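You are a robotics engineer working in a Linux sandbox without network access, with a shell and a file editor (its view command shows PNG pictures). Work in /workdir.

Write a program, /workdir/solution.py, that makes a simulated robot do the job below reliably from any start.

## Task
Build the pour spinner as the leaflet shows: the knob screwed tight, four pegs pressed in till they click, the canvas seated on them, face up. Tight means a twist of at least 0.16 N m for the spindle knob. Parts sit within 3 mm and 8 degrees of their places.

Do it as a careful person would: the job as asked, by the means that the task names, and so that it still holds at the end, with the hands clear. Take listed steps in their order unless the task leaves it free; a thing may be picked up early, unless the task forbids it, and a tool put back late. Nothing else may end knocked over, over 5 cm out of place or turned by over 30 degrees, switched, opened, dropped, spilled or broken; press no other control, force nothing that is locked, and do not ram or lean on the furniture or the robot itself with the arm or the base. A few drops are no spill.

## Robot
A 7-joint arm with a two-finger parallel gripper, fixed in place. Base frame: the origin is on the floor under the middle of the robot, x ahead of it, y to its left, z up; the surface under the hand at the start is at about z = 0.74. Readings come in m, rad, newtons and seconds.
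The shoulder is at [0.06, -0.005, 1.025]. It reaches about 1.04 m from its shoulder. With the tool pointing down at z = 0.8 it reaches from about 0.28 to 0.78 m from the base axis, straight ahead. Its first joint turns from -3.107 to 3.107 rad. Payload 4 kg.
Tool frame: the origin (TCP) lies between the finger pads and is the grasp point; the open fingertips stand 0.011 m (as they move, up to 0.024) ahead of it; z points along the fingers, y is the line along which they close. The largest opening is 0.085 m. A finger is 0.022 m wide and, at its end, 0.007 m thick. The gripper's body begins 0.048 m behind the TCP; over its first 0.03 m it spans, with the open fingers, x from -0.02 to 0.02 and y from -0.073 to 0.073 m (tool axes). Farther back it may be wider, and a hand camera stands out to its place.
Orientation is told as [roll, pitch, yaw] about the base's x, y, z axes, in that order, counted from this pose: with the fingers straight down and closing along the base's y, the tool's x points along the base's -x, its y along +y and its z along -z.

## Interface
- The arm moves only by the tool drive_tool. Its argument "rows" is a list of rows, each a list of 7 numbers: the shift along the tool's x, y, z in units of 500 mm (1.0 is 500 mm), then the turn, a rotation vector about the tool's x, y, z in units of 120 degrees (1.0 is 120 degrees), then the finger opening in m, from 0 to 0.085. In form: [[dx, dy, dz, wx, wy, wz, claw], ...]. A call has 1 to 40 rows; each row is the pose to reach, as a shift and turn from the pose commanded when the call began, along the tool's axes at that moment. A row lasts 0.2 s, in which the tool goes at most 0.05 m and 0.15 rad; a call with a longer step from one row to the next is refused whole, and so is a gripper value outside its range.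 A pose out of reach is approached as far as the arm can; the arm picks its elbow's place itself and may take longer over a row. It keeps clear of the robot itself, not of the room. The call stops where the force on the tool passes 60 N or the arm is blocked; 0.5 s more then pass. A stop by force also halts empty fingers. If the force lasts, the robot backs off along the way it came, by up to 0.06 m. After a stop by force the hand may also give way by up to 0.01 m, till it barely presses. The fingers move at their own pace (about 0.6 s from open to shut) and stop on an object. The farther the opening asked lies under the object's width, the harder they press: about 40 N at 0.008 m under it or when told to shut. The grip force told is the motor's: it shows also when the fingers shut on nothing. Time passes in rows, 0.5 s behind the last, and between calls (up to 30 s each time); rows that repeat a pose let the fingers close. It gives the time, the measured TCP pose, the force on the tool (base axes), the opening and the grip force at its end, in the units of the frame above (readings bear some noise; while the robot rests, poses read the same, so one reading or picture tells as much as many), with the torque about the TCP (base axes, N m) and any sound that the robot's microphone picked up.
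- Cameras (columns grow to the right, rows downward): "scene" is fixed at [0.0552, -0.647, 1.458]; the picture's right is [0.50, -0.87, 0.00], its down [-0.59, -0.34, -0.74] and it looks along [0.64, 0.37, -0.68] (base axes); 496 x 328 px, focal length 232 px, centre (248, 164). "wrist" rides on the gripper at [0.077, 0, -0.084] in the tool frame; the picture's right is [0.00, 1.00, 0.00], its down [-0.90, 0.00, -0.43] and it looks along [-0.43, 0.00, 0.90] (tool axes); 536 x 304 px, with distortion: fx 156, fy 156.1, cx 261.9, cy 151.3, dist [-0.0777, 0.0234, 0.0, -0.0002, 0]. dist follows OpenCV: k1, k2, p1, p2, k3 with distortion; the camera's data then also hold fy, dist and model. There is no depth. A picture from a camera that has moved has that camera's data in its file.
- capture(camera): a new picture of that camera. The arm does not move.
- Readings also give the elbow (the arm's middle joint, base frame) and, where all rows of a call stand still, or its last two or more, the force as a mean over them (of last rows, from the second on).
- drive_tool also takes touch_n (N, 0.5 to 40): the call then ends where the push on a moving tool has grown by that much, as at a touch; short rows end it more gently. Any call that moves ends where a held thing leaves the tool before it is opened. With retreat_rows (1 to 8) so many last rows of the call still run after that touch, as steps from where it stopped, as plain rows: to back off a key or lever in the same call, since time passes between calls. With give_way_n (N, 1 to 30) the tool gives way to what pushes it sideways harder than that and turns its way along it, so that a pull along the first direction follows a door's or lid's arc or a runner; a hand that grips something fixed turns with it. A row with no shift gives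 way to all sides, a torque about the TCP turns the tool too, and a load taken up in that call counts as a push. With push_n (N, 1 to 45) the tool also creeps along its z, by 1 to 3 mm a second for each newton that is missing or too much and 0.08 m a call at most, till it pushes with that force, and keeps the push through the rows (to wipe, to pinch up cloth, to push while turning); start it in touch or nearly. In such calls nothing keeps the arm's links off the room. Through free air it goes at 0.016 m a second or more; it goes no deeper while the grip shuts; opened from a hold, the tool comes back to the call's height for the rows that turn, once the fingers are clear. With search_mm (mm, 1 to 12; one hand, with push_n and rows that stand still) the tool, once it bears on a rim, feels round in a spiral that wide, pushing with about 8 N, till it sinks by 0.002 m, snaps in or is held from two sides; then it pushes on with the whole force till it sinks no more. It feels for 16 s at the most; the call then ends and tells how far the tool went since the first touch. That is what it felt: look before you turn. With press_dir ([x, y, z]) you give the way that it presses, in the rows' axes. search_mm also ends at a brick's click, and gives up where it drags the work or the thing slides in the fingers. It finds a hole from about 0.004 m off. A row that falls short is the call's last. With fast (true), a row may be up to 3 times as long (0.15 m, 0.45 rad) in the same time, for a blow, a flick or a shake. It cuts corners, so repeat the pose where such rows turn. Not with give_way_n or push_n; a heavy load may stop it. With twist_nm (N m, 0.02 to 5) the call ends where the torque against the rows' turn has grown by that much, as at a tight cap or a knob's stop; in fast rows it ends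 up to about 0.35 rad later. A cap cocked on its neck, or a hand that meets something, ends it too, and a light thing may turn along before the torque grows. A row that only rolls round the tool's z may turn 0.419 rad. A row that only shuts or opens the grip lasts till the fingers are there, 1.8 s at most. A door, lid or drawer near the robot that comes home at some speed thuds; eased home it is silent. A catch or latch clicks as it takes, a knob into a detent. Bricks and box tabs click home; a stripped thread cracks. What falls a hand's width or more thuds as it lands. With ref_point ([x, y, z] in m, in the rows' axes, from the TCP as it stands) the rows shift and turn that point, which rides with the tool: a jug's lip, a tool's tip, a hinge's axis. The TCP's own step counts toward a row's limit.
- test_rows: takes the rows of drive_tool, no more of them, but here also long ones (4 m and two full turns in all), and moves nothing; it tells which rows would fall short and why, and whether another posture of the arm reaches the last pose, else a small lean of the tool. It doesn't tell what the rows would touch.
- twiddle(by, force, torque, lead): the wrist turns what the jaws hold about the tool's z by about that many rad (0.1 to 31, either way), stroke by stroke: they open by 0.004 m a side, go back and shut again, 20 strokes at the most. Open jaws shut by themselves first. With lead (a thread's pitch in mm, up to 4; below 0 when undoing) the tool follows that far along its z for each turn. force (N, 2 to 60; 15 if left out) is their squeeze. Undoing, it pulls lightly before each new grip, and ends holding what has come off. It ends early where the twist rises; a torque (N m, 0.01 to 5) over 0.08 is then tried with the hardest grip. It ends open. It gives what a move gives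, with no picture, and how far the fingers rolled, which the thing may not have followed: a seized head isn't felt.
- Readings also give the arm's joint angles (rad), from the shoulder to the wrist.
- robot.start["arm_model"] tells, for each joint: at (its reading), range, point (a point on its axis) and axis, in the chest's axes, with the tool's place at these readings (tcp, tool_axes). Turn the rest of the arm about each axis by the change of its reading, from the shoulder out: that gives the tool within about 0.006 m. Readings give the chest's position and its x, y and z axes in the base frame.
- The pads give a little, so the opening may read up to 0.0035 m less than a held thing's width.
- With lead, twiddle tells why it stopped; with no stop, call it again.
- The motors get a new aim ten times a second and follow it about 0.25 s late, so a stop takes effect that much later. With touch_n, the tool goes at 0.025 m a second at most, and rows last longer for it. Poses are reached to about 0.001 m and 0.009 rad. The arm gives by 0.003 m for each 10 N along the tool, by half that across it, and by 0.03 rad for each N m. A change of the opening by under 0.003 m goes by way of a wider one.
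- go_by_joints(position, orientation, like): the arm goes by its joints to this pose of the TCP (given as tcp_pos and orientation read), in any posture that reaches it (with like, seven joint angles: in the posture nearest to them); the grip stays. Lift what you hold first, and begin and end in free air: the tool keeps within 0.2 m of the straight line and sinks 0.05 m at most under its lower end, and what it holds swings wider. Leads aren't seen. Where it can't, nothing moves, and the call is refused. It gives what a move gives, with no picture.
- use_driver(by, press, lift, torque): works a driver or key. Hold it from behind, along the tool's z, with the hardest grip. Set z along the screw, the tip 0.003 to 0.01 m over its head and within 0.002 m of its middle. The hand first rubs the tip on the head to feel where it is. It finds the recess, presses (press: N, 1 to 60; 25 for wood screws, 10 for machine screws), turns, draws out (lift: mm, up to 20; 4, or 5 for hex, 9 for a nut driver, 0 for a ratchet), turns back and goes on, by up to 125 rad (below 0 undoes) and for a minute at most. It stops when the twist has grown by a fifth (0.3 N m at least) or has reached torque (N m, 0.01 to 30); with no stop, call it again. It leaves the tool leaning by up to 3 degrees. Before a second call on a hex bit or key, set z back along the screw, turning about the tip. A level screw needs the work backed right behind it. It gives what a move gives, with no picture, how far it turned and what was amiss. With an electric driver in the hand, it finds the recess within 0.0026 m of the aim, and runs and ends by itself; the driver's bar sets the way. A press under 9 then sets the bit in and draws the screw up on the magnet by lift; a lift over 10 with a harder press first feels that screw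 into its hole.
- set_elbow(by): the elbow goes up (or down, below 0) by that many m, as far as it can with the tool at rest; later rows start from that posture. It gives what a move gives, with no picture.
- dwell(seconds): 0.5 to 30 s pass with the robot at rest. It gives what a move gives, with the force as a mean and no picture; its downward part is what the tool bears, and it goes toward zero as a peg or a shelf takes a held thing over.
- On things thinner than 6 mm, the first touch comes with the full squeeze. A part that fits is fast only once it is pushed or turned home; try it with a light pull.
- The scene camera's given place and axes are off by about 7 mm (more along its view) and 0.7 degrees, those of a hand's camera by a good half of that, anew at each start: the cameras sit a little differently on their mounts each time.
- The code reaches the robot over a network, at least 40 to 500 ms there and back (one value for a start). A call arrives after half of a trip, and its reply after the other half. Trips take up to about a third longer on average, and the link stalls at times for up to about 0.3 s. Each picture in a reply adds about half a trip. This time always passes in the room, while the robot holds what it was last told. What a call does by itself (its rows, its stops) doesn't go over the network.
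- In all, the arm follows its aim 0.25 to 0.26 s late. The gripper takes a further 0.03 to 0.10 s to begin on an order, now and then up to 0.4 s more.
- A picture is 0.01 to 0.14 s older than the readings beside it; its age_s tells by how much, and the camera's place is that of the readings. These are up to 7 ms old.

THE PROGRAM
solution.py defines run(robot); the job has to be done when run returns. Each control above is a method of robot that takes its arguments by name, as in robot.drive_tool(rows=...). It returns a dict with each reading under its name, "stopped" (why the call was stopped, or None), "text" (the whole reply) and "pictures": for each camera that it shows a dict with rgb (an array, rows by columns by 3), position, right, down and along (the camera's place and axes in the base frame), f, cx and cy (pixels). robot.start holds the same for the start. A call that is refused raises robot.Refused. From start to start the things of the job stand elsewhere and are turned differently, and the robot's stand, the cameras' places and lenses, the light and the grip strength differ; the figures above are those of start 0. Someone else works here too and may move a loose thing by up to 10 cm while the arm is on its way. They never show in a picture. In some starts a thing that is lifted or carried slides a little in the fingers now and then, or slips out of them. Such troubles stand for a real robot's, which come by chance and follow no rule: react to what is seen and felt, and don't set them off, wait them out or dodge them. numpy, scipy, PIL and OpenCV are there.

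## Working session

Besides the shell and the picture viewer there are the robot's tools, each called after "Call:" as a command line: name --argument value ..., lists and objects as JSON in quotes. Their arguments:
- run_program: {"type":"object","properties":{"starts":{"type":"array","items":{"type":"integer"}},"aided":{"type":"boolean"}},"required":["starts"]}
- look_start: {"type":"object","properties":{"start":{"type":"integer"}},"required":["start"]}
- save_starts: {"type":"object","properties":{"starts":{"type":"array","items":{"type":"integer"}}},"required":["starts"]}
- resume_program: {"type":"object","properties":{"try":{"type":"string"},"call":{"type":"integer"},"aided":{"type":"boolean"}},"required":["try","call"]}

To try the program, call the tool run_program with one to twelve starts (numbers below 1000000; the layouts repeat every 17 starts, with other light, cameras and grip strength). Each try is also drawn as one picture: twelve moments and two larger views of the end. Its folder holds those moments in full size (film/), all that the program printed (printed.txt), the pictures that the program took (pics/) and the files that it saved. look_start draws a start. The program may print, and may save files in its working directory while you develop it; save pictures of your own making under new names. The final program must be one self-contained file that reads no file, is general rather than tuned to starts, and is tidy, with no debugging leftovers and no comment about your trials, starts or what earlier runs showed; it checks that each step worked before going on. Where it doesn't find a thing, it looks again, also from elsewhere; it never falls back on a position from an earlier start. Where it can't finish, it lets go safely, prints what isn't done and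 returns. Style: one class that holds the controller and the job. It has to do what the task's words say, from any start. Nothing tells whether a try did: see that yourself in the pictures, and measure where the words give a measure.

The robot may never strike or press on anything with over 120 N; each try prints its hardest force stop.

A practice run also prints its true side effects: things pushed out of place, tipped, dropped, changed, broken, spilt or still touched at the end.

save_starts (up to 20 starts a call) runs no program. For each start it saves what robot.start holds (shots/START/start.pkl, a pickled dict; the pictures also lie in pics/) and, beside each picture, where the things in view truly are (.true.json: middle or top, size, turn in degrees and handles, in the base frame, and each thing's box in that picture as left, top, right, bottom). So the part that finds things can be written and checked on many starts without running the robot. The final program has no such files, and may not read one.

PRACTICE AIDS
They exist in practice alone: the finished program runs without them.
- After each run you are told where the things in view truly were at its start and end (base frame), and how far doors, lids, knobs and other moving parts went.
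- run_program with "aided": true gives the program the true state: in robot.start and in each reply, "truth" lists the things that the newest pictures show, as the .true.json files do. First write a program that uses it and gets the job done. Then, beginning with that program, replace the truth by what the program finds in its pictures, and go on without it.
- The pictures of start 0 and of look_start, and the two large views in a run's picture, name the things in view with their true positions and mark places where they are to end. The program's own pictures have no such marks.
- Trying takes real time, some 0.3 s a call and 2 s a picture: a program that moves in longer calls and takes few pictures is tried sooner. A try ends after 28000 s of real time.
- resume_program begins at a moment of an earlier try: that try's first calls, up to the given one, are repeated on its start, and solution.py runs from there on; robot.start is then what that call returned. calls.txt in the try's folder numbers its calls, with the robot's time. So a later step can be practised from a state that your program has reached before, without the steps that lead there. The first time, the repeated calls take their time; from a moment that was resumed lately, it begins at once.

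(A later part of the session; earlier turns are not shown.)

Call:
run_program --starts '[119,121,123,125,127,129,131,133]' --aided true

```text
start 119: the program ran to its end; ended at 1639 s after 718 calls; force stops 0; side effects: none; picture: runs/029_start119/film.png
truly, at the start (base frame, m): ball bearing middle [0.501, 0.108, 0.745], turned -154.0 degrees; hub disc middle [0.684, -0.111, 0.747], turned -69.0 degrees; brass collar middle [0.331, -0.234, 0.745], turned 91.0 degrees; blue spinner arm middle [0.771, 0.033, 0.747], turned -102.0 degrees; orange spinner arm middle [0.519, -0.042, 0.747], turned 103.0 degrees; square canvas middle [0.719, -0.624, 0.788], turned -89.0 degrees; canvas peg middle [0.486, -0.575, 0.767], turned -162.0 degrees; canvas peg middle [0.371, -0.54, 0.75], turned 111.0 degrees; canvas peg middle [0.388, -0.355, 0.767], turned 135.0 degrees; canvas peg middle [0.451, -0.349, 0.767], turned -141.0 degrees; spindle knob middle [0.654, 0.019, 0.749], turned 99.0 degrees; blue squeeze bottle middle [0.906, 0.04, 0.819], turned -90.0 degrees; yellow squeeze bottle middle [0.926, 0.12, 0.819], turned -90.0 degrees
truly, at the end (base frame, m): hub disc middle [0.621, -0.32, 0.788], turned -41.0 degrees; brass collar middle [0.621, -0.32, 0.814], turned 59.0 degrees; blue spinner arm middle [0.621, -0.32, 0.802], turned 39.0 degrees; orange spinner arm middle [0.621, -0.32, 0.802], turned 129.0 degrees; square canvas middle [0.719, -0.624, 0.788], turned -89.0 degrees; canvas peg middle [0.627, -0.396, 0.76], turned -21.0 degrees; canvas peg middle [0.563, -0.366, 0.828], turned 87.0 degrees; canvas peg middle [0.677, -0.276, 0.828], turned -160.0 degrees; canvas peg middle [0.576, -0.265, 0.828], turned 159.0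 degrees; spindle knob middle [0.621, -0.32, 0.828], turned 75.0 degrees; peg rack middle [0.475, -0.498, 0.748], turned -91.0 degrees; canvas rest middle [0.719, -0.624, 0.76], turned -89.0 degrees
the bearing slipped out of the fingers; trying again
the hub slipped out of the fingers; trying again
the collar slipped out of the fingers; trying again
the peg 1 slipped out of the fingers; trying again
the peg 2 slipped out of the fingers; trying again
the peg 3 slipped out of the fingers; trying again
the peg 4 slipped out of the fingers; trying again
the peg 4 is nowhere to be seen; trying again
the peg 4 is nowhere to be seen; trying again
the peg 4 is nowhere to be seen; trying again
Stopped: the peg 4 is nowhere to be seen
Not fitted: peg 4, canvas

start 121: the program ran to its end; ended at 322 s after 149 calls; force stops 0; side effects: none; picture: runs/029_start121/film.png
truly, at the start (base frame, m): ball bearing middle [0.65, -0.036, 0.745], turned -69.0 degrees; hub disc middle [0.49, -0.119, 0.747], turned 169.0 degrees; brass collar middle [0.774, -0.036, 0.745], turned -5.0 degrees; blue spinner arm middle [0.626, -0.121, 0.747], turned 24.0 degrees; orange spinner arm middle [0.709, 0.178, 0.747], turned -119.0 degrees; square canvas middle [0.596, -0.685, 0.788], turned -103.0 degrees; canvas peg middle [0.438, -0.473, 0.767], turned 22.0 degrees; canvas peg middle [0.431, -0.289, 0.767], turned -28.0 degrees; canvas peg middle [0.479, -0.553, 0.767], turned -116.0 degrees; spindle knob middle [0.5, -0.032, 0.749], turned 26.0 degrees
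truly, at the end (base frame, m): ball bearing middle [0.655, -0.112, 0.759], turned -88.0 degrees; hub disc middle [0.49, -0.119, 0.747], turned 169.0 degrees; brass collar middle [0.774, -0.036, 0.745], turned -5.0 degrees; blue spinner arm middle [0.626, -0.121, 0.747], turned 24.0 degrees; orange spinner arm middle [0.709, 0.178, 0.747], turned -119.0 degrees; square canvas middle [0.596, -0.685, 0.788], turned -103.0 degrees; canvas peg middle [0.438, -0.473, 0.767], turned 22.0 degrees; canvas peg middle [0.431, -0.289, 0.767], turned -28.0 degrees; canvas peg middle [0.479, -0.553, 0.767], turned -116.0 degrees; spindle knob middle [0.5, -0.032, 0.749], turned 26.0 degrees; canvas rest middle [0.596, -0.685, 0.76], turned -103.0 degrees; peg rack middle [0.656, -0.51, 0.748], turned -90.0 degrees
the bearing slipped out of the fingers; trying again
the bearing is nowhere to be seen; trying again
the bearing is nowhere to be seen; trying again
the bearing is nowhere to be seen; trying again
Stopped: the bearing is nowhere to be seen
Not fitted: bearing, hub, blue arm, orange arm, collar, knob, peg 1, peg 2, peg 3, peg 4, canvas

start 123: the program ran to its end; ended at 1513 s after 682 calls; force stops 0; side effects: none; picture: runs/029_start123/film.png
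truly, at the start (base frame, m): ball bearing middle [0.84, 0.095, 0.745], turned -86.0 degrees; hub disc middle [0.653, -0.128, 0.747], turned -88.0 degrees; brass collar middle [0.575, 0.015, 0.745], turned -152.0 degrees; blue spinner arm middle [0.612, -0.048, 0.747], turned 169.0 degrees; orange spinner arm middle [0.426, -0.119, 0.747], turned 63.0 degrees; square canvas middle [0.636, -0.603, 0.788], turned -94.0 degrees; canvas peg middle [0.421, -0.517, 0.767], turned 179.0 degrees; canvas peg middle [0.398, -0.288, 0.767], turned -52.0 degrees; canvas peg middle [0.365, -0.414, 0.767], turned -97.0 degrees; canvas peg middle [0.598, -0.483, 0.767], turned -55.0 degrees; spindle knob middle [0.744, 0.07, 0.749], turned 11.0 degrees; spinner base middle [0.621, -0.32, 0.785], turned -90.0 degrees; peg rack middle [0.606, -0.51, 0.748], turned -90.0 degrees; pour spinner leaflet middle [0.873, -0.26, 0.873], turned -87.0 degrees
truly, at the end (base frame, m): hub disc middle [0.621, -0.32, 0.788], turned -22.0 degrees; brass collar middle [0.621, -0.32, 0.814], turned -124.0 degrees; blue spinner arm middle [0.621, -0.32, 0.802], turned 126.0 degrees; orange spinner arm middle [0.621, -0.32, 0.802], turned 35.0 degrees; square canvas middle [0.638, -0.582, 0.798], turned -90.0 degrees; canvas peg middle [0.578, -0.263, 0.828], turned -12.0 degrees; canvas peg middle [0.68, -0.279, 0.827], turned -8.0 degrees; canvas peg middle [0.663, -0.378, 0.827], turned -60.0 degrees; canvas peg middle [0.562, -0.361, 0.828], turned -9.0 degrees; spindle knob middle [0.621, -0.32, 0.828], turned -17.0 degrees; canvas rest middle [0.636, -0.604, 0.76], turned -94.0 degrees; peg rack middle [0.606, -0.504, 0.748], turned -92.0 degrees
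the bearing slipped out of the fingers; trying again
the hub slipped out of the fingers; trying again
the hub is nowhere to be seen; trying again
the hub did not go onto the spindle; trying again
the collar slipped out of the fingers; trying again
the peg 1 slipped out of the fingers; trying again
the peg 2 slipped out of the fingers; trying again
the peg 3 slipped out of the fingers; trying again
the peg 4 slipped out of the fingers; trying again
the canvas is nowhere to be seen; trying again
the canvas is nowhere to be seen; trying again
the canvas is nowhere to be seen; trying again
the canvas is nowhere to be seen; trying again
Stopped: the canvas is nowhere to be seen
Not fitted: canvas

start 125: the program ran to its end; ended at 385 s after 195 calls; force stops 0; side effects: none; picture: runs/029_start125/film.png
truly, at the start (base frame, m): ball bearing middle [0.768, -0.074, 0.745], turned -6.0 degrees; hub disc middle [0.769, 0.061, 0.747], turned -68.0 degrees; brass collar middle [0.76, -0.15, 0.745], turned 5.0 degrees; blue spinner arm middle [0.653, -0.069, 0.747], turned 70.0 degrees; orange spinner arm middle [0.41, -0.253, 0.747], turned 142.0 degrees; square canvas middle [0.61, -0.654, 0.788], turned -89.0 degrees; canvas peg middle [0.571, -0.493, 0.767], turned -89.0 degrees; canvas peg middle [0.49, -0.402, 0.767], turned -164.0 degrees; canvas peg middle [0.465, -0.504, 0.767], turned 69.0 degrees; canvas peg middle [0.674, -0.482, 0.75], turned 26.0 degrees; spindle knob middle [0.566, -0.003, 0.749], turned 25.0 degrees
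truly, at the end (base frame, m): ball bearing middle [0.671, -0.32, 0.775], turned 69.0 degrees; hub disc middle [0.665, -0.331, 0.806], turned -30.0 degrees; brass collar middle [0.76, -0.15, 0.745], turned 5.0 degrees; blue spinner arm middle [0.653, -0.069, 0.747], turned 70.0 degrees; orange spinner arm middle [0.41, -0.253, 0.747], turned 142.0 degrees; square canvas middle [0.61, -0.654, 0.788], turned -89.0 degrees; canvas peg middle [0.571, -0.493, 0.767], turned -89.0 degrees; canvas peg middle [0.49, -0.402, 0.767], turned -164.0 degrees; canvas peg middle [0.465, -0.504, 0.767], turned 69.0 degrees; canvas peg middle [0.674, -0.482, 0.75], turned 26.0 degrees; spindle knob middle [0.566, -0.003, 0.749], turned 25.0 degrees; canvas rest middle [0.61, -0.654, 0.76], turned -89.0 degrees; peg rack middle [0.708, -0.547, 0.748], turned -113.0 degrees
the bearing slipped out of the fingers; trying again
the hub slipped out of the fingers; trying again
the hub slipped out of the fingers; trying again
the hub is nowhere to be seen; trying again
the hub is nowhere to be seen; trying again
Stopped: the hub is nowhere to be seen
Not fitted: hub, blue arm, orange arm, collar, knob, peg 1, peg 2, peg 3, peg 4, canvas

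start 127: the program ran to its end; ended at 1486 s after 681 calls; force stops 0; side effects: none; picture: runs/029_start127/film.png
truly, at the start (base frame, m): ball bearing middle [0.427, -0.212, 0.745], turned 37.0 degrees; hub disc middle [0.712, 0.097, 0.747], turned 175.0 degrees; brass collar middle [0.629, 0.062, 0.745], turned -35.0 degrees; blue spinner arm middle [0.498, 0.085, 0.747], turned -23.0 degrees; orange spinner arm middle [0.463, -0.056, 0.747], turned -38.0 degrees; square canvas middle [0.636, -0.703, 0.788], turned -86.0 degrees; canvas peg middle [0.449, -0.486, 0.767], turned -115.0 degrees; canvas peg middle [0.545, -0.582, 0.767], turned 103.0 degrees; canvas peg middle [0.369, -0.288, 0.767], turned -104.0 degrees; canvas peg middle [0.746, -0.499, 0.767], turned -133.0 degrees; spinner base middle [0.621, -0.32, 0.785], turned -90.0 degrees
truly, at the end (base frame, m): hub disc middle [0.621, -0.32, 0.788], turned 139.0 degrees; blue spinner arm middle [0.621, -0.32, 0.802], turned 128.0 degrees; orange spinner arm middle [0.621, -0.32, 0.802], turned -144.0 degrees; square canvas middle [0.636, -0.703, 0.788], turned -86.0 degrees; canvas peg middle [0.679, -0.278, 0.828], turned 55.0 degrees; canvas peg middle [0.603, -0.389, 0.76], turned 10.0 degrees; canvas peg middle [0.516, -0.315, 0.76], turned -65.0 degrees; canvas peg middle [0.577, -0.265, 0.828], turned -56.0 degrees; spindle knob middle [0.621, -0.32, 0.828], turned -38.0 degrees; spinner base middle [0.621, -0.32, 0.785], turned -90.0 degrees; peg rack middle [0.606, -0.51, 0.748], turned -90.0 degrees; pour spinner leaflet middle [0.881, -0.257, 0.873], turned -90.0 degrees
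the bearing slipped out of the fingers; trying again
the hub slipped out of the fingers; trying again
the collar slipped out of the fingers; trying again
the peg 1 slipped out of the fingers; trying again
the peg 2 slipped out of the fingers; trying again
the peg 3 slipped out of the fingers; trying again
the peg 4 slipped out of the fingers; trying again
the arm could not get to its next place; trying again
the arm could not get to its next place; trying again
the arm could not get to its next place; trying again
Stopped: the arm could not get to its next place
Not fitted: peg 4, canvas

start 129: the program ran to its end; ended at 1208 s after 502 calls; force stops 0; side effects: none; picture: runs/029_start129/film.png
truly, at the start (base frame, m): ball bearing middle [0.475, 0.1, 0.745], turned 141.0 degrees; hub disc middle [0.583, 0.268, 0.747], turned -112.0 degrees; brass collar middle [0.44, 0.292, 0.745], turned 116.0 degrees; blue spinner arm middle [0.652, 0.144, 0.747], turned -8.0 degrees; orange spinner arm middle [0.728, 0.219, 0.747], turned -167.0 degrees; square canvas middle [0.564, -0.44, 0.788], turned -72.0 degrees; canvas peg middle [0.747, -0.264, 0.767], turned -42.0 degrees; canvas peg middle [0.694, -0.319, 0.767], turned 169.0 degrees; canvas peg middle [0.454, -0.199, 0.767], turned 131.0 degrees; spindle knob middle [0.47, 0.186, 0.749], turned 72.0 degrees; spinner base middle [0.621, -0.07, 0.785], turned -90.0 degrees; peg rack middle [0.606, -0.26, 0.748], turned -90.0 degrees; pour spinner leaflet middle [0.882, -0.063, 0.873], turned -89.0 degrees; canvas rest middle [0.564, -0.44, 0.76], turned -72.0 degrees
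truly, at the end (base frame, m): blue spinner arm middle [0.621, -0.07, 0.802], turned -66.0 degrees; orange spinner arm middle [0.621, -0.07, 0.802], turned -156.0 degrees; square canvas middle [0.622, -0.071, 0.853], turned -111.0 degrees; spinner base middle [0.621, -0.07, 0.785], turned -90.0 degrees; peg rack middle [0.606, -0.26, 0.748], turned -90.0 degrees; pour spinner leaflet middle [0.882, -0.063, 0.873], turned -89.0 degrees
the bearing slipped out of the fingers; trying again
the hub slipped out of the fingers; trying again
the collar slipped out of the fingers; trying again
the peg 1 slipped out of the fingers; trying again
the peg 2 slipped out of the fingers; trying again
the peg 3 slipped out of the fingers; trying again
the peg 4 slipped out of the fingers; trying again
the peg 4 slipped out of the fingers; trying again
the arm could not change its posture; trying again
the arm could not change its posture; trying again
the arm could not change its posture; trying again
The pour spinner is built.

start 131: the program ran to its end; ended at 490 s after 267 calls; force stops 0; side effects: none; picture: runs/029_start131/film.png
truly, at the start (base frame, m): ball bearing middle [0.756, -0.001, 0.745], turned 88.0 degrees; hub disc middle [0.715, -0.086, 0.747], turned -143.0 degrees; brass collar middle [0.6, -0.135, 0.745], turned 56.0 degrees; blue spinner arm middle [0.428, -0.157, 0.747], turned 71.0 degrees; orange spinner arm middle [0.602, 0.016, 0.747], turned -116.0 degrees; square canvas middle [0.781, -0.654, 0.788], turned -100.0 degrees; canvas peg middle [0.485, -0.355, 0.767], turned 164.0 degrees; canvas peg middle [0.463, -0.289, 0.767], turned -70.0 degrees; canvas peg middle [0.434, -0.484, 0.767], turned 26.0 degrees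; canvas peg middle [0.722, -0.538, 0.774], turned -92.0 degrees; spindle knob middle [0.672, 0.188, 0.749], turned -172.0 degrees; spinner base middle [0.671, -0.32, 0.785], turned -90.0 degrees; blue squeeze bottle middle [0.956, 0.04, 0.819], turned -90.0 degrees
truly, at the end (base frame, m): hub disc middle [0.671, -0.32, 0.788], turned 165.0 degrees; brass collar middle [0.597, -0.237, 0.762], turned 9.0 degrees; blue spinner arm middle [0.671, -0.32, 0.802], turned 89.0 degrees; orange spinner arm middle [0.671, -0.32, 0.802], turned 180.0 degrees; canvas peg middle [0.485, -0.355, 0.767], turned 164.0 degrees; canvas peg middle [0.463, -0.289, 0.767], turned -70.0 degrees; canvas peg middle [0.434, -0.484, 0.767], turned 26.0 degrees; canvas peg middle [0.722, -0.538, 0.774], turned -92.0 degrees; spindle knob middle [0.672, 0.188, 0.749], turned -172.0 degrees; peg rack middle [0.647, -0.535, 0.748], turned -92.0 degrees
the bearing slipped out of the fingers; trying again
the hub slipped out of the fingers; trying again
the collar slipped out of the fingers; trying again
the collar is nowhere to be seen; trying again
the collar is nowhere to be seen; trying again
the collar is nowhere to be seen; trying again
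Stopped: the collar is nowhere to be seen
Not fitted: collar, knob, peg 1, peg 2, peg 3, peg 4, canvas

start 133: the program ran to its end; ended at 837 s after 446 calls; force stops 0; side effects: none; picture: runs/029_start133/film.png
truly, at the start (base frame, m): ball bearing middle [0.717, -0.108, 0.745], turned -166.0 degrees; hub disc middle [0.616, 0.045, 0.747], turned 96.0 degrees; brass collar middle [0.723, -0.021, 0.745], turned -58.0 degrees; blue spinner arm middle [0.449, 0.089, 0.747], turned 40.0 degrees; orange spinner arm middle [0.565, -0.05, 0.747], turned -25.0 degrees; square canvas middle [0.608, -0.698, 0.788], turned -116.0 degrees; canvas peg middle [0.454, -0.384, 0.767], turned 139.0 degrees; canvas peg middle [0.696, -0.547, 0.75], turned 170.0 degrees; canvas peg middle [0.485, -0.561, 0.767], turned -150.0 degrees; canvas peg middle [0.818, -0.571, 0.767], turned -133.0 degrees; spindle knob middle [0.635, -0.149, 0.749], turned -69.0 degrees; spinner base middle [0.621, -0.32, 0.785], turned -90.0 degrees
truly, at the end (base frame, m): hub disc middle [0.621, -0.321, 0.788], turned 71.0 degrees; blue spinner arm middle [0.621, -0.321, 0.802], turned -100.0 degrees; orange spinner arm middle [0.621, -0.321, 0.802], turned -11.0 degrees; square canvas middle [0.608, -0.698, 0.788], turned -116.0 degrees; canvas peg middle [0.454, -0.384, 0.767], turned 139.0 degrees; canvas peg middle [0.696, -0.547, 0.75], turned 170.0 degrees; canvas peg middle [0.485, -0.561, 0.767], turned -150.0 degrees; spindle knob middle [0.635, -0.149, 0.749], turned -69.0 degrees; canvas rest middle [0.608, -0.698, 0.76], turned -116.0 degrees; peg rack middle [0.611, -0.501, 0.748], turned -88.0 degrees
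the bearing slipped out of the fingers; trying again
the hub slipped out of the fingers; trying again
the collar slipped out of the fingers; trying again
the collar is nowhere to be seen; trying again
the collar is nowhere to be seen; trying again
the collar is nowhere to be seen; trying again
Stopped: the collar is nowhere to be seen
Not fitted: collar, knob, peg 1, peg 2, peg 3, peg 4, canvas
```

```bash
cd /workdir; ls; ls runs | tail -30; wc -l src/*; cat dev/L; cat dev/S; cat dev/stress.py
```

```text
__pycache__
dev
pics
runs
shots
solution.py
src
src_v1
src_v2
src_v3
src_v4
src_v5
start0
v
025_start128
026_start128
027_start119
027_start122
027_start123
027_start124
027_start125
027_start127
027_start129
027_start130
027_start131
027_start132
027_start133
027_start135
028_start103
028_start105
028_start109
028_start110
028_start112
028_start114
028_start116
028_start134
029_start119
029_start121
029_start123
029_start125
029_start127
029_start129
029_start131
029_start133
   98 src/a_geom.py
  157 src/b_shapes.py
  198 src/c_views.py
   65 src/d_calib.py
  165 src/e_find.py
  162 src/f_plan.py
  356 src/g_ctrl.py
  531 src/h_job.py
 1732 total
#!/bin/bash
# L start [all] : newest log of that start
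cd /workdir; d=$(ls -d runs/*_start$1 | tail -1); if [ -n "$2" ]; then cat $d/log.txt; else grep -v -e '^    #' -e '  look' $d/log.txt; fi | cut -c1-200
#!/bin/bash
# S start : short log
cd /workdir; dev/L $1 | grep -v -e '  prior' -e 'touch False' -e 'inspect_rotor' | sed -e 's/ posture.*//' -e 's/np.float64//g; s/array//g' -e 's/tilt 0.0\/0//' -e 's/  */ /g' | cut -c1-${2:-125}

_pick = SpinnerBuilder.pick; _dropped = set()
def pick(s, name, places, rise):
    _pick(s, name, places, rise)
    if name in DROP and name not in _dropped:
        _dropped.add(name); rng = np.random.default_rng(int(abs(s.tool[0, 3]) * 1e6) % 99991)
        seat = s.place_for(places(), rise); over = shifted(seat, rise * UP) @ inverse(s.held.pose)
        if name in PEGS: goal = shifted(over, rng.uniform(0.02, 0.06) * unit((s.aim - over)[:3, 3] * (1, 1, 0)))
        else: goal = between(shifted(s.aim, (over[2, 3] - s.aim[2, 3]) * UP), over, rng.uniform(0.2, 0.9))
        s.fly(goal); LOG('DROP', name, s.held_pose()[:3, 3] - s.things['tray'].pose[:3, 3])
        s.set_claw(s.held.width + 0.004); s.drive([s.aim] * 2); s.set_claw(0); s.check_hold()
SpinnerBuilder.pick = pick
```

```bash
cd /workdir; cat src/g_ctrl.py
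```

```text
# ---------------------------------------------------------------- the robot and its job

STACK = ("bearing", "hub", "blue arm", "orange arm", "collar", "knob")
SEATS = {"bearing": 0.030, "hub": 0.041, "blue arm": 0.055, "orange arm": 0.055, "collar": 0.069, "knob": 0.0795}
ARMS = STACK[2:4]
PEGS = ("peg 1", "peg 2", "peg 3", "peg 4")
SPINDLE_TIP, ARM_TOP, PIN, CANVAS_SEAT, REST_TOP = 0.090, 0.069, 0.009, 0.105, 0.04
THREAD_MM, KNOB_TORQUE, LEAST_SCREWING = 1.25, 0.24, 22.0
SAFE_HEIGHT, SEEN_HIGH, TIGHT = TABLE + 0.28, 0.0045, 0.0005
TOOL_AXES = np.diag([-1.0, 1.0, -1.0])
# Places to look from: ahead of and left of the tray, height, twist, lean and its bearing.
SURVEY = ((-0.10, 0.22, 0.21, 2.2, 0.3, -1.57), (-0.05, 0.15, 0.20, 1.2, 0.3, 3.14),
          (-0.22, 0.38, 0.22, 0, 0, 0), (-0.02, 0.38, 0.23, 0, 0.55, 0), (-0.02, 0.15, 0.23, 0, 0.5, 0),
          (-0.22, 0.12, 0.22, -0.5, 0, 0), (-0.08, -0.02, 0.21, -1.6, 0.25, 1.57),
          (-0.22, -0.12, 0.22, -0.6, 0, 0), (-0.04, -0.12, 0.23, 0, 0.45, 0),
          (-0.06, -0.27, 0.23, 0, 0.5, -0.5), (-0.24, -0.29, 0.22, -0.2, 0.1, -1.57))


class SpinnerBuilder:
    """Drives the arm and builds the spinner. A step that cannot be done raises RuntimeError."""

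    def __init__(self, robot):
        self.robot = robot
        self.clicks = 0
        self.note(robot.start)
        self.aim = self.tool.copy()
        self.claw = OPEN
        chest = frame(robot.start["chest position"], np.array(robot.start["chest axes"]).T)
        joints = np.array(robot.start["arm_model"]["point"])
        self.shoulder = carry(chest, [*joints[0, :2], joints[1, 2]])
        self.mount = np.eye(4)
        self.grey = None
        self.things = {}
        self.last_seen = {}
        self.tried = []
        self.handled = set()
        self.held = None
        self.done = []
        self.clouds = {}

    # ------------------------------------------------------------ moving

    def note(self, reply):
        self.reply = reply
        axes = Rotation.from_euler("xyz", reply["orientation"]).as_matrix() @ TOOL_AXES
        self.tool = frame(reply["tcp_pos"], axes)
        self.width = reply["grip_width"]
        self.roll = reply["joint angles"][6]
        self.clicks += any(sound in str(reply.get("heard")) for sound in ("snap", "click"))
        return reply

    def rows(self, poses):
        moves = [inverse(self.aim) @ pose for pose in poses]
        return [[*(move[:3, 3] / 0.5).tolist(), *(rotvec_of(move) / np.radians(120)).tolist(), self.claw]
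                for move in moves]

    def drive(self, poses, **options):
        """Follows the poses; True if the last one was reached without a stop."""
        for first in range(0, len(poses), 20):
            leg = poses[first:first + 20]
            reply = self.note(self.robot.drive_tool(rows=self.rows(leg), **options))
            if "row's line" in (reply["stopped"] or ""):
                way = unit((leg[-1] - self.aim)[:3, 3])
                self.aim = shifted(self.aim, way * (way @ (self.tool - self.aim)[:3, 3]))
                return False
            loaded = length(reply["ft_force"]) > 3
            fell_short = length((self.tool - leg[-1])[:3, 3]) > 0.01 and not loaded
            if reply["stopped"] or fell_short or "out of reach" in reply["text"] or "push_n" in options:
                self.aim = self.tool.copy()
                return False
            self.aim = leg[-1] if loaded else between(leg[-1], self.tool, 0.5)
        return True

    def move(self, goal, pace=0.045, **options):
        return self.drive(steps(self.aim, goal, pace), **options)

    def settle(self, goal, point=(0, 0, 0), tolerance=0.0006, pace=0.045):
        """Moves until a point that rides with the tool is truly where the goal has it."""
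        for _ in range(4):
            self.move(goal, pace)
            miss = carry(self.tool, point) - carry(goal, point)
            if length(miss * (1, 1, 0.5)) < tolerance:
                break

    def touch(self, goal, force):
        """Moves gently toward the goal; True if something was met on the way."""
        return not self.move(goal, 0.002, touch_n=force)

    def feel_in(self, force):
        """Bears down and feels round for the hole; True if the held thing sank or is held from two sides."""
        self.drive([self.aim] * 2, push_n=force, search_mm=3, press_dir=(self.aim[:3, :3].T @ -UP).tolist())
        self.check_hold()
        return "sank" in (self.reply["stopped"] or "")

    def rise(self, by, pace=0.02):
        self.move(self.within_reach(shifted(self.aim, max(0.0, by) * UP)), pace)

    def set_claw(self, opening):
        self.claw = float(np.clip(opening, 0, OPEN))
        self.drive([self.aim])

    def within_reach(self, tool):
        """The pose, drawn toward the shoulder as far as the arm needs."""
        inward = unit((self.shoulder - backed(tool, WRIST_TO_TCP)[:3, 3]) * (1, 1, 0))
        for _ in range(60):
            if posture(self.shoulder, tool)[0] < FULL_STRETCH - 0.004:
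                break
            tool = shifted(tool, 0.005 * inward)
        return tool

    def room(self, tool, opening, ignore=(), load=None, cap=0.03):
        """The least gap between the hand, with what it holds, and the things and table."""
        key = round(opening, 3)
        if key not in self.clouds:
            self.clouds[key] = hand_cloud(key)
        pads, rest = (carry(tool, points) for points in self.clouds[key])
        cloud = np.r_[pads, rest] if load is None else np.r_[pads, rest, carry(tool, load)]
        gap = min(cap, rest[:, 2].min() - TABLE)
        for name, thing in self.things.items():
            if name not in ignore:
                local = carry(inverse(thing.pose), cloud)
                near = local[np.abs(local).max(1) < thing.body.size + cap]
                gap = min(gap, distance_to(thing.body, near).min(initial=cap))
        return gap

    def route(self, goal, level, inward, long_way):
        """Up to a level, across (drawn toward the robot by `inward`) and down to the goal."""
        ends = [self.within_reach(shifted(pose, (level - pose[2, 3]) * UP
                                          + inward * unit((self.shoulder - pose[:3, 3]) * (1, 1, 0))))
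                for pose in (self.aim, goal)]
        legs = [(self.aim, ends[0], False), (*ends, long_way), (ends[1], goal, False)]
        return [pose for a, b, way in legs if np.abs(a - b).max() > 1e-4 for pose in steps(a, b, 0.04, way)]

    def fly(self, goal, opening=None):
        """Goes to a pose in free air by the lowest route that keeps clear of everything."""
        load = None if self.held is None else carry(self.held.pose, self.held.thing.body.points[::3])
        if opening is not None and self.held is None:
            self.claw = opening
        width = max(self.claw, self.width)
        wanted = min(0.02, 0.9 * self.room(self.aim, width, load=load), 0.9 * self.room(goal, width, load=load))
        rolls = [np.unwrap([self.roll] + [posture(self.shoulder, pose)[2] for pose in steps(self.aim, goal, 0.1, way)])
                 for way in (False, True)]
        long_way = abs(rolls[1][-1]) < abs(rolls[0][-1]) - 1
        lowest, best = max(self.aim[2, 3], goal[2, 3]), (-np.inf, [])
        for rise, inward in ((0, 0), (0.03, 0), (0.06, 0), (0.1, 0), (0.06, 0.08), (0.15, 0), (0.15, 0.1), (0.22, 0.15)):
            poses = self.route(goal, lowest + rise, inward, long_way)
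            gap = min((self.room(pose, width, load=load) for pose in poses), default=np.inf)
            best = max(best, (gap, poses), key=lambda entry: entry[0])
            if gap >= wanted:
                break
        start, poses = self.aim, best[1]
        if not self.drive(poses):
            self.check_hold()
            reached = int(np.argmin([np.abs(pose - self.aim).sum() for pose in poses]))
            self.drive([pose for a, b in pairs([self.aim, *poses[:reached][::-1], start]) for pose in steps(a, b)])
            self.by_joints(goal)
            if not self.move(goal):
                raise RuntimeError("the arm could not get to its next place")
        self.check_hold()

    def by_joints(self, goal):
        """Rises and goes, high over the goal, into the usual posture: elbow up, wrist bent forward."""
        self.rise(SAFE_HEIGHT - self.aim[2, 3], 0.04)
        goal = self.within_reach(shifted(goal, max(0.0, SAFE_HEIGHT - goal[2, 3]) * UP))
        angles = Rotation.from_matrix(goal[:3, :3] @ TOOL_AXES).as_euler("xyz")
        outward = bearing_of(backed(goal, WRIST_TO_TCP)[:3, 3] - self.shoulder)
        like = [outward, 0.6, 0.0, 1.3, 0.0, *posture(self.shoulder, goal)[1:]]
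        try:
            self.note(self.robot.go_by_joints(position=goal[:3, 3].tolist(), orientation=angles.tolist(), like=like))
        except self.robot.Refused as refusal:
            raise RuntimeError("the arm could not change its posture") from refusal
        self.aim = self.tool.copy()

    def unwind(self):
        """Turns the forearm back if a level grip has left it rolled over."""
        if abs(self.reply["joint angles"][4]) > np.pi / 2:
            spot = self.things["tray"].pose[:3, 3] - (0.15, 0, 0)
            self.by_joints(frame(spot, hand(bearing_of(spot - self.shoulder))))

    # ------------------------------------------------------------ looking

    def look(self):
        picture = self.robot.capture(camera="wrist")["pictures"]["wrist"]
        return mounted(make_view(picture, self.tool, self.width), self.mount)

    def look_over(self):
        """A picture to search in: it knows where the fitted parts and the other pegs are."""
        view = self.look()
        if self.done and length((self.tool - self.things["tray"].pose)[:2, 3]) < 0.2:
            self.find_spindle(view)
            if "blue arm" in self.done:
                self.find_rotor(view)
        view.known = [(thing.body, thing.pose) for name, thing in self.things.items() if name in (*self.done, *PEGS)]
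        return view

    def view_pose(self, point, distance, aside=0.0):
        """A tool pose that has the point in the open part of the picture."""
        outward = bearing_of(point - self.shoulder)
        options = [frame(point - axes @ (0.03, 0, distance), axes) for axes in
                   (hand(outward + aside + twist, lean, outward) for lean in np.arange(0, 1.05, 0.15)
                    for twist in (0, -0.7, 0.7))]
        return min(options, key=lambda tool: min(strain(self.shoulder, tool), 50) + tilt_of(-tool)
                   + 20 * above(self.room(tool, OPEN), 0.025, 0))

    def sweep(self):
        """Pictures of the whole work area."""
        tray, side, views = self.things["tray"].pose[:3, 3], np.sign(self.roll), []
        for ahead, left, height, twist, lean, toward in SURVEY:
            axes = hand(twist * side, lean, toward * side) if abs(twist) > 0.4 else hand(twist, lean, toward)
            self.fly(self.within_reach(frame(tray + (ahead, left, height), axes)), OPEN)
            views.append(self.look_over())
        return views

    def work_area(self):
        x, y = self.things["tray"].pose[:2, 3]
        return x - 0.38, x + 0.36, y - 0.54, y + 0.62

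    def survey(self):
        """Finds the tray, calibrates the hand's camera on the table's specks and finds everything else."""
        views = [make_view(self.robot.start["pictures"]["wrist"], self.tool, self.width)]
        for y in (0.0, -0.35, 0.3, None):
            tray = find_tray(views[-1:], (0.25, 1.0, -0.8, 0.6))
            if tray is not None or y is None:
                break
            self.fly(frame((0.5, y, TABLE + 0.28), hand(0, 0.3, 0)), OPEN)
            views.append(self.look())
        if tray is None:
            raise RuntimeError("the spinner's base is nowhere to be seen")
        self.things["tray"] = Record(body=SHAPES["tray"], pose=tray)
        views += self.sweep()
        area = self.work_area()
        for search in (14, 3):
            tracks = speck_tracks(views, area, tray[:3, 3], search)
            if len(tracks) >= 30:
                self.mount = solve_mount(views, tracks)
                views = [mounted(view, self.mount) for view in views]
        self.things["tray"].pose = fit(nearest_views(views, tray[:3, 3], 7), SHAPES["tray"], tray,
                                       (0.01, 0.01, 0, 0, 0, 0), reaches=(8, 6, 4, 2, 1.5, 1.5)).pose
        level = overhead(views, area, TABLE, 0.01)
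        self.grey = np.median(level.colour[level.cover > 0.2], 0)
        leaflet = find_leaflet(views, tray[:3, 3])
        if leaflet is not None:
            self.things["leaflet"] = Record(body=slab(0.33, 0.44, 0.15), pose=leaflet @ frame((0, 0, -0.143)))
        for index, pose in enumerate(find_bottles(views, area, self.grey)):
            self.things[f"bottle {index}"] = Record(body=SHAPES["bottle"], pose=pose)
        for names in [("canvas",), ("rack",)] + [(name,) for name in STACK] + [PEGS]:
            for name, thing in zip(names, self.spot(names[0], views, area, len(names))):
                self.things[name] = thing
        if "canvas" in self.things:
            canvas = self.things["canvas"].pose
            rest = upright(canvas[:3, 3] - REST_TOP * UP, wrap(bearing_of(canvas[:3, 0]), np.pi / 2))
            self.things["rest"] = Record(body=SHAPES["rest"], pose=rest)

    def floors(self, name):
        """What a thing may be lying on: each floor's height, and the thing that bears it."""
        if name == "canvas":
            return [(REST_TOP, None)] + [(CANVAS_SEAT + 0.005, "tray")] * (name in self.handled)
        floors = [(0.0, None), (TRAY_FLOOR, "tray")]
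        if name in self.handled:
            arms = [arm for arm in ARMS if arm in self.done]
            floors += [(0.016, "rack"), (REST_TOP + 0.016, "canvas")] + [(ARM_TOP, arm) for arm in arms]
            floors += [(SEATS[name], "tray")] if name in STACK else [(ARM_TOP - 0.005, arm) for arm in arms]
        return [(height, base) for height, base in floors if base is None or base in self.things]

    def vacant(self, name, height, base, grid):
        """The points of a level grid at which a thing on that floor may be."""
        in_tray = np.linalg.norm((grid - self.things["tray"].pose[:3, 3])[..., :2], axis=2) < TRAY_RADIUS
        if base in (None, "tray"):
            free = in_tray == (base == "tray")
        else:
            below = carry(inverse(self.things[base].pose), grid) * (1, 1, 0) + 0.01 * UP
            free = distance_to(self.things[base].body, below) < 0
        for other, thing in self.things.items():
            if other != name and (height <= TRAY_FLOOR or name in PEGS):
                local = carry(inverse(thing.pose), grid)
                near = np.abs(local).max(2) < thing.body.size + 0.01
                free[near] &= distance_to(thing.body, local[near]) > 0.003
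        return free

    def spot(self, name, views, area, count=1):
        """What the pictures show of one kind of thing within an area; places tried in vain count for less."""
        looks, found = [LOOKS["peg"], LOOKS["lying peg"]] if name in PEGS else [LOOKS[name]], []
        for (height, base), look in product(self.floors(name), looks):
            part = area
            if base is not None:
                x, y = self.things[base].pose[:2, 3]
                part = max(area[0], x - 0.14), min(area[1], x + 0.14), max(area[2], y - 0.14), min(area[3], y + 0.14)
            if min(part[1] - part[0], part[3] - part[2]) > 0.03:
                shown = [blanked(view, TABLE + height + 0.01) for view in views]
                found += candidates(shown, look, part, TABLE + height, self.grey, count + 2,
                                    partial(self.vacant, name, height, base))
        for thing in found:
            thing.score -= 0.04 * sum(length(middle_of(thing) - place) < 0.01 for place in self.tried)
        apart = []
        twins = [thing for other, thing in self.things.items() if other != name and {other, name} <= set(PEGS)]
        for thing in sorted(found, key=lambda thing: -thing.score):
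            if all(length(middle_of(thing) - middle_of(other)) > 0.02 for other in apart + twins):
                apart.append(thing)
        return [self.in_rack(thing, views) for thing in apart[:count]]

    def in_rack(self, thing, views):
        """Measures anew a peg that stands in the rack, whose holes hold it above the table."""
        rack = self.things.get("rack")
        if rack is not None and thing.look is LOOKS["peg"]:
            foot = np.array([*thing.pose[:2, 3], TABLE + 0.016 - PIN])
            if distance_to(rack.body, carry(inverse(rack.pose), foot)) < 0:
                thing.pose = fit(nearest_views(views, foot, 5) or views, thing.body, upright(foot),
                                 (0.003, 0.003, 0, 0, 0, 0)).pose
        return thing

    def search(self, name):
        """Looks for a thing around where it was last seen, then from elsewhere, then everywhere."""
        if name in self.things:
            self.last_seen[name] = middle_of(self.things.pop(name))
            self.tried.append(self.last_seen[name])
        views = []
        if name in self.last_seen:
            x, y = self.last_seen[name][:2]
            for aside, sure in ((0.0, None), (1.8, 0.55), (-1.8, 0.46)):
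                self.fly(self.view_pose(np.array([x, y, TABLE]), 0.2, aside), OPEN)
                views.append(self.look_over())
                for thing in self.spot(name, views, (x - 0.22, x + 0.22, y - 0.22, y + 0.22)) if sure else ():
                    if thing.score > sure:
                        self.things[name] = thing
                        return
        for thing in self.spot(name, views + self.sweep(), self.work_area()):
            self.things[name] = thing
            return
        raise RuntimeError(f"the {name} is nowhere to be seen")

    def confirm(self, name, view):
        """Corrects a thing's place from a near picture; False if it is not where it was thought to be."""
        thing = self.things[name]
        others = [(other.body, other.pose) for key, other in self.things.items()
                  if key != name and length((other.pose - thing.pose)[:3, 3]) < 0.15]
        result = fit([view], thing.body, thing.pose, (0.003, 0.003, 0, 0, 0, 0.05 * (len(thing.look.yaws) > 1)), others)
        tinted = face_tint([view], thing.look, result.pose, self.grey) > 0.3
        there = result.seen > 25 and result.support > (0.37 if tinted else 0.45)
        if there:
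            thing.pose = result.pose
        return there

    def find_spindle(self, view):
        """Measures the tray anew, which may have been pushed; returns the foot of its spindle."""
        tray = self.things["tray"]
        result = fit([view], tray.body, tray.pose, (0.002, 0.002, 0, 0, 0, 0), reaches=(3, 2, 1.5, 1.5))
        if result.support < 0.35:
            x, y = tray.pose[:2, 3]
            result.pose = find_tray([view], (x - 0.28, x + 0.28, y - 0.28, y + 0.28))
        if result.pose is not None:
            shift = (result.pose - tray.pose)[:3, 3]
            for name in ["tray"] + self.done:
                self.things[name].pose = shifted(self.things[name].pose, shift)
        return tray.pose[:3, 3]
```

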